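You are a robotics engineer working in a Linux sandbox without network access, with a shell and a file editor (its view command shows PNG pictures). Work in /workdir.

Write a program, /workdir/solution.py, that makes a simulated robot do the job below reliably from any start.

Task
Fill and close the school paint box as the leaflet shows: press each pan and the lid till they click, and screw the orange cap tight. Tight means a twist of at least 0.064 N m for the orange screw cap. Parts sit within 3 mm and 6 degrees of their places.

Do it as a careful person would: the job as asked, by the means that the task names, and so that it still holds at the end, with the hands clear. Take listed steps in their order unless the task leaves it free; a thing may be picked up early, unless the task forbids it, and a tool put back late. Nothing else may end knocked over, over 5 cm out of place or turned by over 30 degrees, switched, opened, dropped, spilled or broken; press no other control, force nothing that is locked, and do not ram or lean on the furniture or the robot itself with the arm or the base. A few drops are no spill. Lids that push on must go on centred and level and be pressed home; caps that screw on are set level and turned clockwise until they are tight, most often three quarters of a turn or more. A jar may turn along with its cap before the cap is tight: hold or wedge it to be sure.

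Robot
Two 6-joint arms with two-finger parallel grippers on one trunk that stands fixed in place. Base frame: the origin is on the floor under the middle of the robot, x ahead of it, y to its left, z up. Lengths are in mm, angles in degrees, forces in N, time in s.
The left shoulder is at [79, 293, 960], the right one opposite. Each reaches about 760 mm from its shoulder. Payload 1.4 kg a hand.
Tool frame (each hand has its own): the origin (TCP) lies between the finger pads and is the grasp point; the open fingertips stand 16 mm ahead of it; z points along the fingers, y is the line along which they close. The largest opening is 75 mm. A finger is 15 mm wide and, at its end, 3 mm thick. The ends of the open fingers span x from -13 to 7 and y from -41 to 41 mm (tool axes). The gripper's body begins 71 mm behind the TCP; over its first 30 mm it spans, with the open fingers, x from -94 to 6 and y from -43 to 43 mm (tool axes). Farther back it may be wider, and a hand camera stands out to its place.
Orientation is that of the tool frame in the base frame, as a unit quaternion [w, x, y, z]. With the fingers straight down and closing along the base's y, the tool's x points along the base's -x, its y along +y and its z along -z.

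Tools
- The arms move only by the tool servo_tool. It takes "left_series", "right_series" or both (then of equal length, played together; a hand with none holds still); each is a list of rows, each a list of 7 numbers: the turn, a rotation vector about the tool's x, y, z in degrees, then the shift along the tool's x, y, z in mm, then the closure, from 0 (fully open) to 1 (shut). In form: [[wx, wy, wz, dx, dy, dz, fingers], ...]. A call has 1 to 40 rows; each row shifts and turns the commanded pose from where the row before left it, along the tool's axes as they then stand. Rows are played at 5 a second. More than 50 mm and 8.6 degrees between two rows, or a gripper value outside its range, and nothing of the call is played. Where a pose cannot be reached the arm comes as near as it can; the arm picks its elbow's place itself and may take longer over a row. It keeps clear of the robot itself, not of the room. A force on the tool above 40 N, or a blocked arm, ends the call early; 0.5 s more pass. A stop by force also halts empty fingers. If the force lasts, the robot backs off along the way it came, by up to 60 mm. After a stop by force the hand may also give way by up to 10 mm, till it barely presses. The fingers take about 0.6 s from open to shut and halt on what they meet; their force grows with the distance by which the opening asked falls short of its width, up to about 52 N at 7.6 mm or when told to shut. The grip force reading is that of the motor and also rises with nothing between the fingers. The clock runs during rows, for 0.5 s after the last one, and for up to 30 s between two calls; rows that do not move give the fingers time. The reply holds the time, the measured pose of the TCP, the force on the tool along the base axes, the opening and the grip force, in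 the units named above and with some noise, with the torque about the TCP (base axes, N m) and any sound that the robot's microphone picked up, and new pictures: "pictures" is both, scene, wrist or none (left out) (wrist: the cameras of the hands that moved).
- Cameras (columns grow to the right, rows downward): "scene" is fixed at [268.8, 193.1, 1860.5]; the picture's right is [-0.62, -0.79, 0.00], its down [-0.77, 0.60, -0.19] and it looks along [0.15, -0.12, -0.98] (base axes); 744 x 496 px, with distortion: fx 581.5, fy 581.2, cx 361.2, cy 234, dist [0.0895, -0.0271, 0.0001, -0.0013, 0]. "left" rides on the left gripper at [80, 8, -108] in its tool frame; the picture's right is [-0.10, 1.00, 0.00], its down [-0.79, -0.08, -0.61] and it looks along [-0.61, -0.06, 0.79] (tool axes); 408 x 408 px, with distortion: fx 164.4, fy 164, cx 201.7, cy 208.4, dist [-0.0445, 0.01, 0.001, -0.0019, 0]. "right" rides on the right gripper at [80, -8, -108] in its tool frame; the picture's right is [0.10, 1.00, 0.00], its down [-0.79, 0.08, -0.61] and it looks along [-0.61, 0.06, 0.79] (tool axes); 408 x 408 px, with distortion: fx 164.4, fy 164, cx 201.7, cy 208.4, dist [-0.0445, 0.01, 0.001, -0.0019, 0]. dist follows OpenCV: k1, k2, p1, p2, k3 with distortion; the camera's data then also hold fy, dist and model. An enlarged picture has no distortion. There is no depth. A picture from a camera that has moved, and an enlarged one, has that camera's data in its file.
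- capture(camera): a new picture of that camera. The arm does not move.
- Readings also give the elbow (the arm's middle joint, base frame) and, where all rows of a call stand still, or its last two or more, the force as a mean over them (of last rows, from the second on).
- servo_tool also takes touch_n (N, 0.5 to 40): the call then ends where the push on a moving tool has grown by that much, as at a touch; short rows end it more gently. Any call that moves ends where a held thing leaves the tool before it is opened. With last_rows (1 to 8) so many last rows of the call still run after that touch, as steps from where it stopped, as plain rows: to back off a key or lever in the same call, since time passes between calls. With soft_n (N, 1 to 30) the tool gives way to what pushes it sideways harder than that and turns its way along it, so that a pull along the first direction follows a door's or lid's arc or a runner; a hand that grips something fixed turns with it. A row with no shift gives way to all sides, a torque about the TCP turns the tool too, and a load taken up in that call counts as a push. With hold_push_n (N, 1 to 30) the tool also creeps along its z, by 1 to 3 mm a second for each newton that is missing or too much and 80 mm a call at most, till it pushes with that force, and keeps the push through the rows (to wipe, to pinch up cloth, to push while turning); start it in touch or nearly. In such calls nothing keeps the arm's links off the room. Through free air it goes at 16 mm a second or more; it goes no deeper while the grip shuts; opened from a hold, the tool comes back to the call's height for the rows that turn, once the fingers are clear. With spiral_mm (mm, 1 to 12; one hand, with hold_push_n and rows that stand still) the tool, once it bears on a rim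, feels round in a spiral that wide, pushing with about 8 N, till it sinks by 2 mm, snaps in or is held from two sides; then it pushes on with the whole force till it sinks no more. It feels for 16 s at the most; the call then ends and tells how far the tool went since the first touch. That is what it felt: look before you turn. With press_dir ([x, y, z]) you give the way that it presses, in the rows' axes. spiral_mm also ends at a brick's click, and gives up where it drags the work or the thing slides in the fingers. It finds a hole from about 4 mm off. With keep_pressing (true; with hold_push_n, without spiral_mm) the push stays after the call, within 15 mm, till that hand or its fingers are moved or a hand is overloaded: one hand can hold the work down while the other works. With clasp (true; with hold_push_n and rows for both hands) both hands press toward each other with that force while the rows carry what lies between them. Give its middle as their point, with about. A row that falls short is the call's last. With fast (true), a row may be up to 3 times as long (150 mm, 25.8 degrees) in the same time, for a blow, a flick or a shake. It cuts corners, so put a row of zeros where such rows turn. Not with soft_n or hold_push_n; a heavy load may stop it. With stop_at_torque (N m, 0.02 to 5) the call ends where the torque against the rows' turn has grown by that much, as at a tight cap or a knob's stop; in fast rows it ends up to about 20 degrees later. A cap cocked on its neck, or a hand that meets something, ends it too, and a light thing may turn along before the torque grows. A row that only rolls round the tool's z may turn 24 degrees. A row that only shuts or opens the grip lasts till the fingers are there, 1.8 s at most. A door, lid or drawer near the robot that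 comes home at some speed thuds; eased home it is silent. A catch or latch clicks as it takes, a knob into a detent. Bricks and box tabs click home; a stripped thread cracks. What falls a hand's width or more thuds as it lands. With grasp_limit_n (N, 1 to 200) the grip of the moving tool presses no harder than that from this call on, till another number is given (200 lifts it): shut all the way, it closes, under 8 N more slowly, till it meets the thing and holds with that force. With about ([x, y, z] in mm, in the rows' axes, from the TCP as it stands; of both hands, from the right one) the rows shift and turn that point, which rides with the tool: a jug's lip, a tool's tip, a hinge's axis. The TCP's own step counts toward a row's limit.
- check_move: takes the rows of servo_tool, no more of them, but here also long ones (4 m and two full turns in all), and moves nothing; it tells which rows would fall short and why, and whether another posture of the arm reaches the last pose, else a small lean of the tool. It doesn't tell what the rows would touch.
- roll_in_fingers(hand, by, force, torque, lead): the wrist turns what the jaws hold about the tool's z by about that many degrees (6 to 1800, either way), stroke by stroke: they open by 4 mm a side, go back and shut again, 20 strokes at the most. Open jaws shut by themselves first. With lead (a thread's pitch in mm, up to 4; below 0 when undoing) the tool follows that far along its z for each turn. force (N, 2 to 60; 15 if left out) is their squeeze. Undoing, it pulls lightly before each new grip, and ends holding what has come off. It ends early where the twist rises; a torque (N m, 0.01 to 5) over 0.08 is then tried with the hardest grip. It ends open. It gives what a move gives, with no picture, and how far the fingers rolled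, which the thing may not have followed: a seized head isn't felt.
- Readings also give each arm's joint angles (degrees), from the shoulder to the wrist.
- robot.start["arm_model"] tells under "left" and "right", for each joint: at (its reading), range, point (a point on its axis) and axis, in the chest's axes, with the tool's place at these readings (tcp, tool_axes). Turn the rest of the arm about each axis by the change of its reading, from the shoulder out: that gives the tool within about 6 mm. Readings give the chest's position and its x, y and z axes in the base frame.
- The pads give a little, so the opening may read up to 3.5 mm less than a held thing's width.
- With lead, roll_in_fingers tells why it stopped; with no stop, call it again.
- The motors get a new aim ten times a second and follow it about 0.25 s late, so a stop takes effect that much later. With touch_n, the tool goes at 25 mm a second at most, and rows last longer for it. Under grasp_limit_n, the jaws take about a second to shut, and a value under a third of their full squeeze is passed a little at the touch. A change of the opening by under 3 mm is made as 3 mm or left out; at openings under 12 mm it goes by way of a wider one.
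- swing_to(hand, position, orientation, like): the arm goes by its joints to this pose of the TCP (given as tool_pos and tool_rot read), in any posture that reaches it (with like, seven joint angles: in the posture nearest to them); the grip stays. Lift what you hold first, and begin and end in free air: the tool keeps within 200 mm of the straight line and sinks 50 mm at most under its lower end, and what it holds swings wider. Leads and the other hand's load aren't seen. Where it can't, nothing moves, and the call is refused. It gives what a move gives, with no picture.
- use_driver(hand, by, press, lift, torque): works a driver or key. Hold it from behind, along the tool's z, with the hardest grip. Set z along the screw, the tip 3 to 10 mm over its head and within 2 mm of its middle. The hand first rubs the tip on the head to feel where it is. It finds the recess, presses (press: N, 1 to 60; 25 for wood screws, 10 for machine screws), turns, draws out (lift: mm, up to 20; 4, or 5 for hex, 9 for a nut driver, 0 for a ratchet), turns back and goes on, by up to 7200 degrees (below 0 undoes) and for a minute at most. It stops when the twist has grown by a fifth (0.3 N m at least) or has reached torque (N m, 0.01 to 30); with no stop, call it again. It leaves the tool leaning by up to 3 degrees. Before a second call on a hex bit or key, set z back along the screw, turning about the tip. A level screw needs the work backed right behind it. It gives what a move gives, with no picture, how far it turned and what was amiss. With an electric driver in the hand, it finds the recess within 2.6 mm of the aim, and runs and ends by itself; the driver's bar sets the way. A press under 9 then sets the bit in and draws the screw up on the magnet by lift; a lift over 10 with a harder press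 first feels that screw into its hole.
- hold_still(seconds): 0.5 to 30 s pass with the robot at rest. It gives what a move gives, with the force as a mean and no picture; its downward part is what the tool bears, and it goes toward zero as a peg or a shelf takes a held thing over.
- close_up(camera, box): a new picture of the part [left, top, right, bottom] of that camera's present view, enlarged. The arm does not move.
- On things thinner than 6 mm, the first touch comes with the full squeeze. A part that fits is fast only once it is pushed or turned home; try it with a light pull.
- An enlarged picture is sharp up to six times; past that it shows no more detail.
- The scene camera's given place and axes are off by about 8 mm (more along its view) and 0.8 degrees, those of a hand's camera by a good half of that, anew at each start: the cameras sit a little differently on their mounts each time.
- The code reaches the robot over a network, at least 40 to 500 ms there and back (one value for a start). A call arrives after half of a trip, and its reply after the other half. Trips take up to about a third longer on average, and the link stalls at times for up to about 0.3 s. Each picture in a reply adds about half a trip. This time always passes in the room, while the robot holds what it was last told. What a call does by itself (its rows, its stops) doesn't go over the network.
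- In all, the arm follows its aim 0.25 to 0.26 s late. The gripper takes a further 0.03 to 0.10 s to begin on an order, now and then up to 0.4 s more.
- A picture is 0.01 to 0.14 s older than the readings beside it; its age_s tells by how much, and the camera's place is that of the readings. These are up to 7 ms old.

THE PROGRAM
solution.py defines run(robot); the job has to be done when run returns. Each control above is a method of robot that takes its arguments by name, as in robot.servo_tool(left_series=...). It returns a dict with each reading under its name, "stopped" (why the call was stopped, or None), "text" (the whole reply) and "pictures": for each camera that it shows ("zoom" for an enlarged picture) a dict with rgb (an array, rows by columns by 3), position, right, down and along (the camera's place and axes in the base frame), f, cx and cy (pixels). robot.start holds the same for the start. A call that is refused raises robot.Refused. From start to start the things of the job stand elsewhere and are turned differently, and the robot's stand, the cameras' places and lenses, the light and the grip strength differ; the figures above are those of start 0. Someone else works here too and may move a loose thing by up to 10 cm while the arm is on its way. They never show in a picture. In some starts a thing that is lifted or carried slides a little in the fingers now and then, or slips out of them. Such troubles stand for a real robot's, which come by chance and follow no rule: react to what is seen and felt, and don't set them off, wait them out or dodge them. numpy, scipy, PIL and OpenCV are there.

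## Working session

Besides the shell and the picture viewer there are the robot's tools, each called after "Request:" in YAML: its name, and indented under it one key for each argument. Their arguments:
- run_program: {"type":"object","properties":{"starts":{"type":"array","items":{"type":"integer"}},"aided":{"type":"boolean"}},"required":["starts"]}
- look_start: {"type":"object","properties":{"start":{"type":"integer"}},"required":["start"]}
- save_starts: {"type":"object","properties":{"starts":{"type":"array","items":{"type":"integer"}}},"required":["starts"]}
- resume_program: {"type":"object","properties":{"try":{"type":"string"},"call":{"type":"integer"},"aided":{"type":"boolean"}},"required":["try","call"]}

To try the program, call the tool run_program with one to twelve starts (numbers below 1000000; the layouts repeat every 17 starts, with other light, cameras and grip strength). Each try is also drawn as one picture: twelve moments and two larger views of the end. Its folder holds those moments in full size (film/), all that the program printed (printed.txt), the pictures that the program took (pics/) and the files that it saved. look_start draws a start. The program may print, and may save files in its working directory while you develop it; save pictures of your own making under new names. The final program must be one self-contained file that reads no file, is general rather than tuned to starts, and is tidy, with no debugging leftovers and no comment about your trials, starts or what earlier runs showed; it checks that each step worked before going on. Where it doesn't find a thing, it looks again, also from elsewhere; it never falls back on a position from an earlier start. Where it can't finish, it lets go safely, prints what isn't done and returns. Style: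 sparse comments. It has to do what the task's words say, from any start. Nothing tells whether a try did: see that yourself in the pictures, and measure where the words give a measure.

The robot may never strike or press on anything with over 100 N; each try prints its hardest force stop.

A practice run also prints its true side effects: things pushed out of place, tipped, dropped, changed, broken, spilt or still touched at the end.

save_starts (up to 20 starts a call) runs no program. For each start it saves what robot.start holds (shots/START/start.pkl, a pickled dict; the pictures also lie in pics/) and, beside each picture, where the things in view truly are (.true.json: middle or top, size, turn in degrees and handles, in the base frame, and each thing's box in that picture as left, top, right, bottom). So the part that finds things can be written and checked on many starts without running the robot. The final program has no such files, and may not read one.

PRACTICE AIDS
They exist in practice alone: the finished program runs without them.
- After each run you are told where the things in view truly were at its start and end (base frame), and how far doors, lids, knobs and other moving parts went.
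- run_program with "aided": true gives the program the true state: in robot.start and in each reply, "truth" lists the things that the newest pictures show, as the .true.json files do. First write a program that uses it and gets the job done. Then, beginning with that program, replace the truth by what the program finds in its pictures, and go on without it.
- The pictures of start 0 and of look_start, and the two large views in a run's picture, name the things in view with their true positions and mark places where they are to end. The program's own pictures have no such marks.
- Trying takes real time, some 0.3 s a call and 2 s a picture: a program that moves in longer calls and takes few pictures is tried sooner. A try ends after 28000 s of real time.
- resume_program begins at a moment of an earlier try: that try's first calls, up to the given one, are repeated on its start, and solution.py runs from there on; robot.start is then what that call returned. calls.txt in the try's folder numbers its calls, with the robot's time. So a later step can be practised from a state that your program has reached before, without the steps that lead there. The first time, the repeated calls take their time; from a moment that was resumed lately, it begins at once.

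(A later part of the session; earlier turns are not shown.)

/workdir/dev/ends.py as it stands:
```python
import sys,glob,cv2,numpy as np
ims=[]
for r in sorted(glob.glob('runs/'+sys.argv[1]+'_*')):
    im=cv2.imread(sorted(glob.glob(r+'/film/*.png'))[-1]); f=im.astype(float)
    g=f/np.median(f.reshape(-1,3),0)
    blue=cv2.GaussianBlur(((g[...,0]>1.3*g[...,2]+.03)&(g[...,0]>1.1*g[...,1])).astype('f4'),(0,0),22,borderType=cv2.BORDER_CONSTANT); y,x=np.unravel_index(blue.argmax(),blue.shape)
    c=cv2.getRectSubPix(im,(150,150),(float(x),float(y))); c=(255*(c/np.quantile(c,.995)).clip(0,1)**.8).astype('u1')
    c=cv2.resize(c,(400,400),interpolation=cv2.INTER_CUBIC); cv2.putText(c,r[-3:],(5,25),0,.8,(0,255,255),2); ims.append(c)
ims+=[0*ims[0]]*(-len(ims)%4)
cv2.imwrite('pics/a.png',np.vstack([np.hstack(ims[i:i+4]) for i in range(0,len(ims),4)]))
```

```bash
cd /workdir; n=$(ls -dt runs/* | head -1 | sed 's/runs\///; s/_.*//'); echo $n; for d in runs/${n}_*; do echo "$d: $(cat $d/printed.txt)"; done; timeout 60 python dev/ends.py $n
```

```text
053
runs/053_start344: 
runs/053_start345: 
runs/053_start346: 
runs/053_start347: 
runs/053_start348: 
runs/053_start349: 
runs/053_start354: 
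runs/053_start371: 
runs/053_start388: 
runs/053_start405: 
```

View /workdir/pics/a.png

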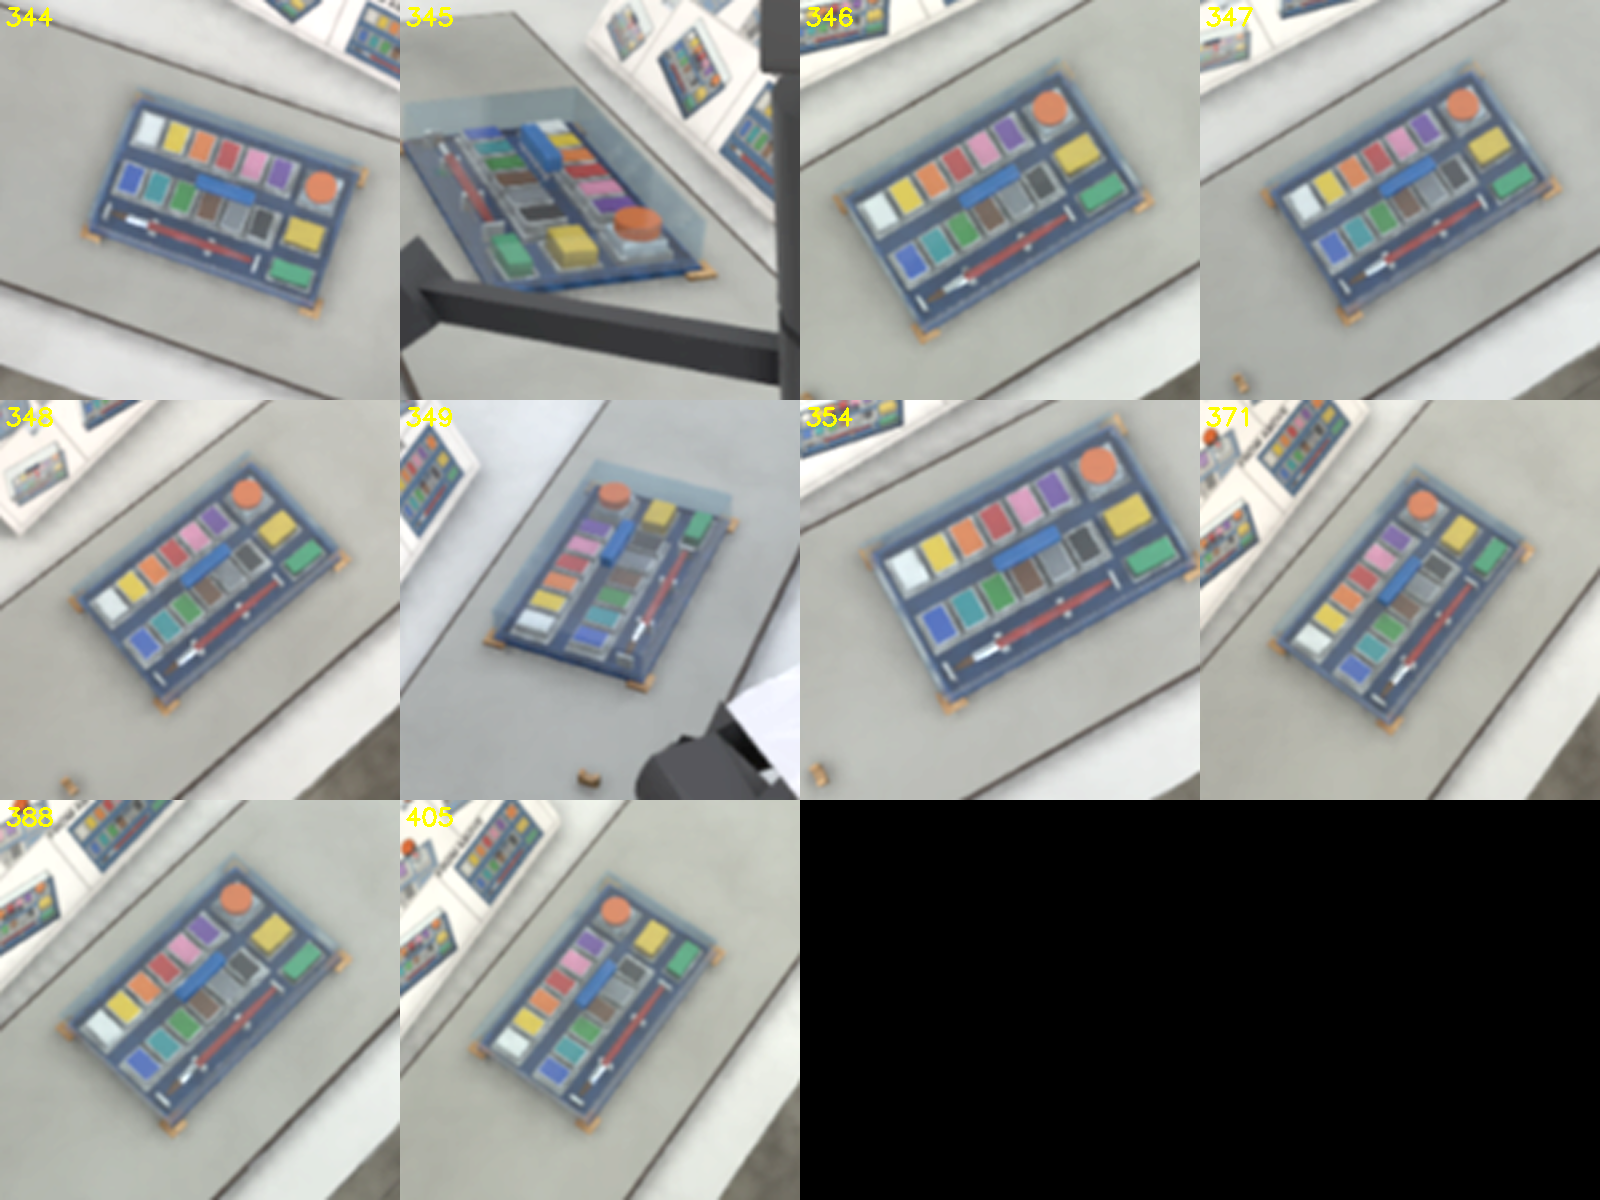

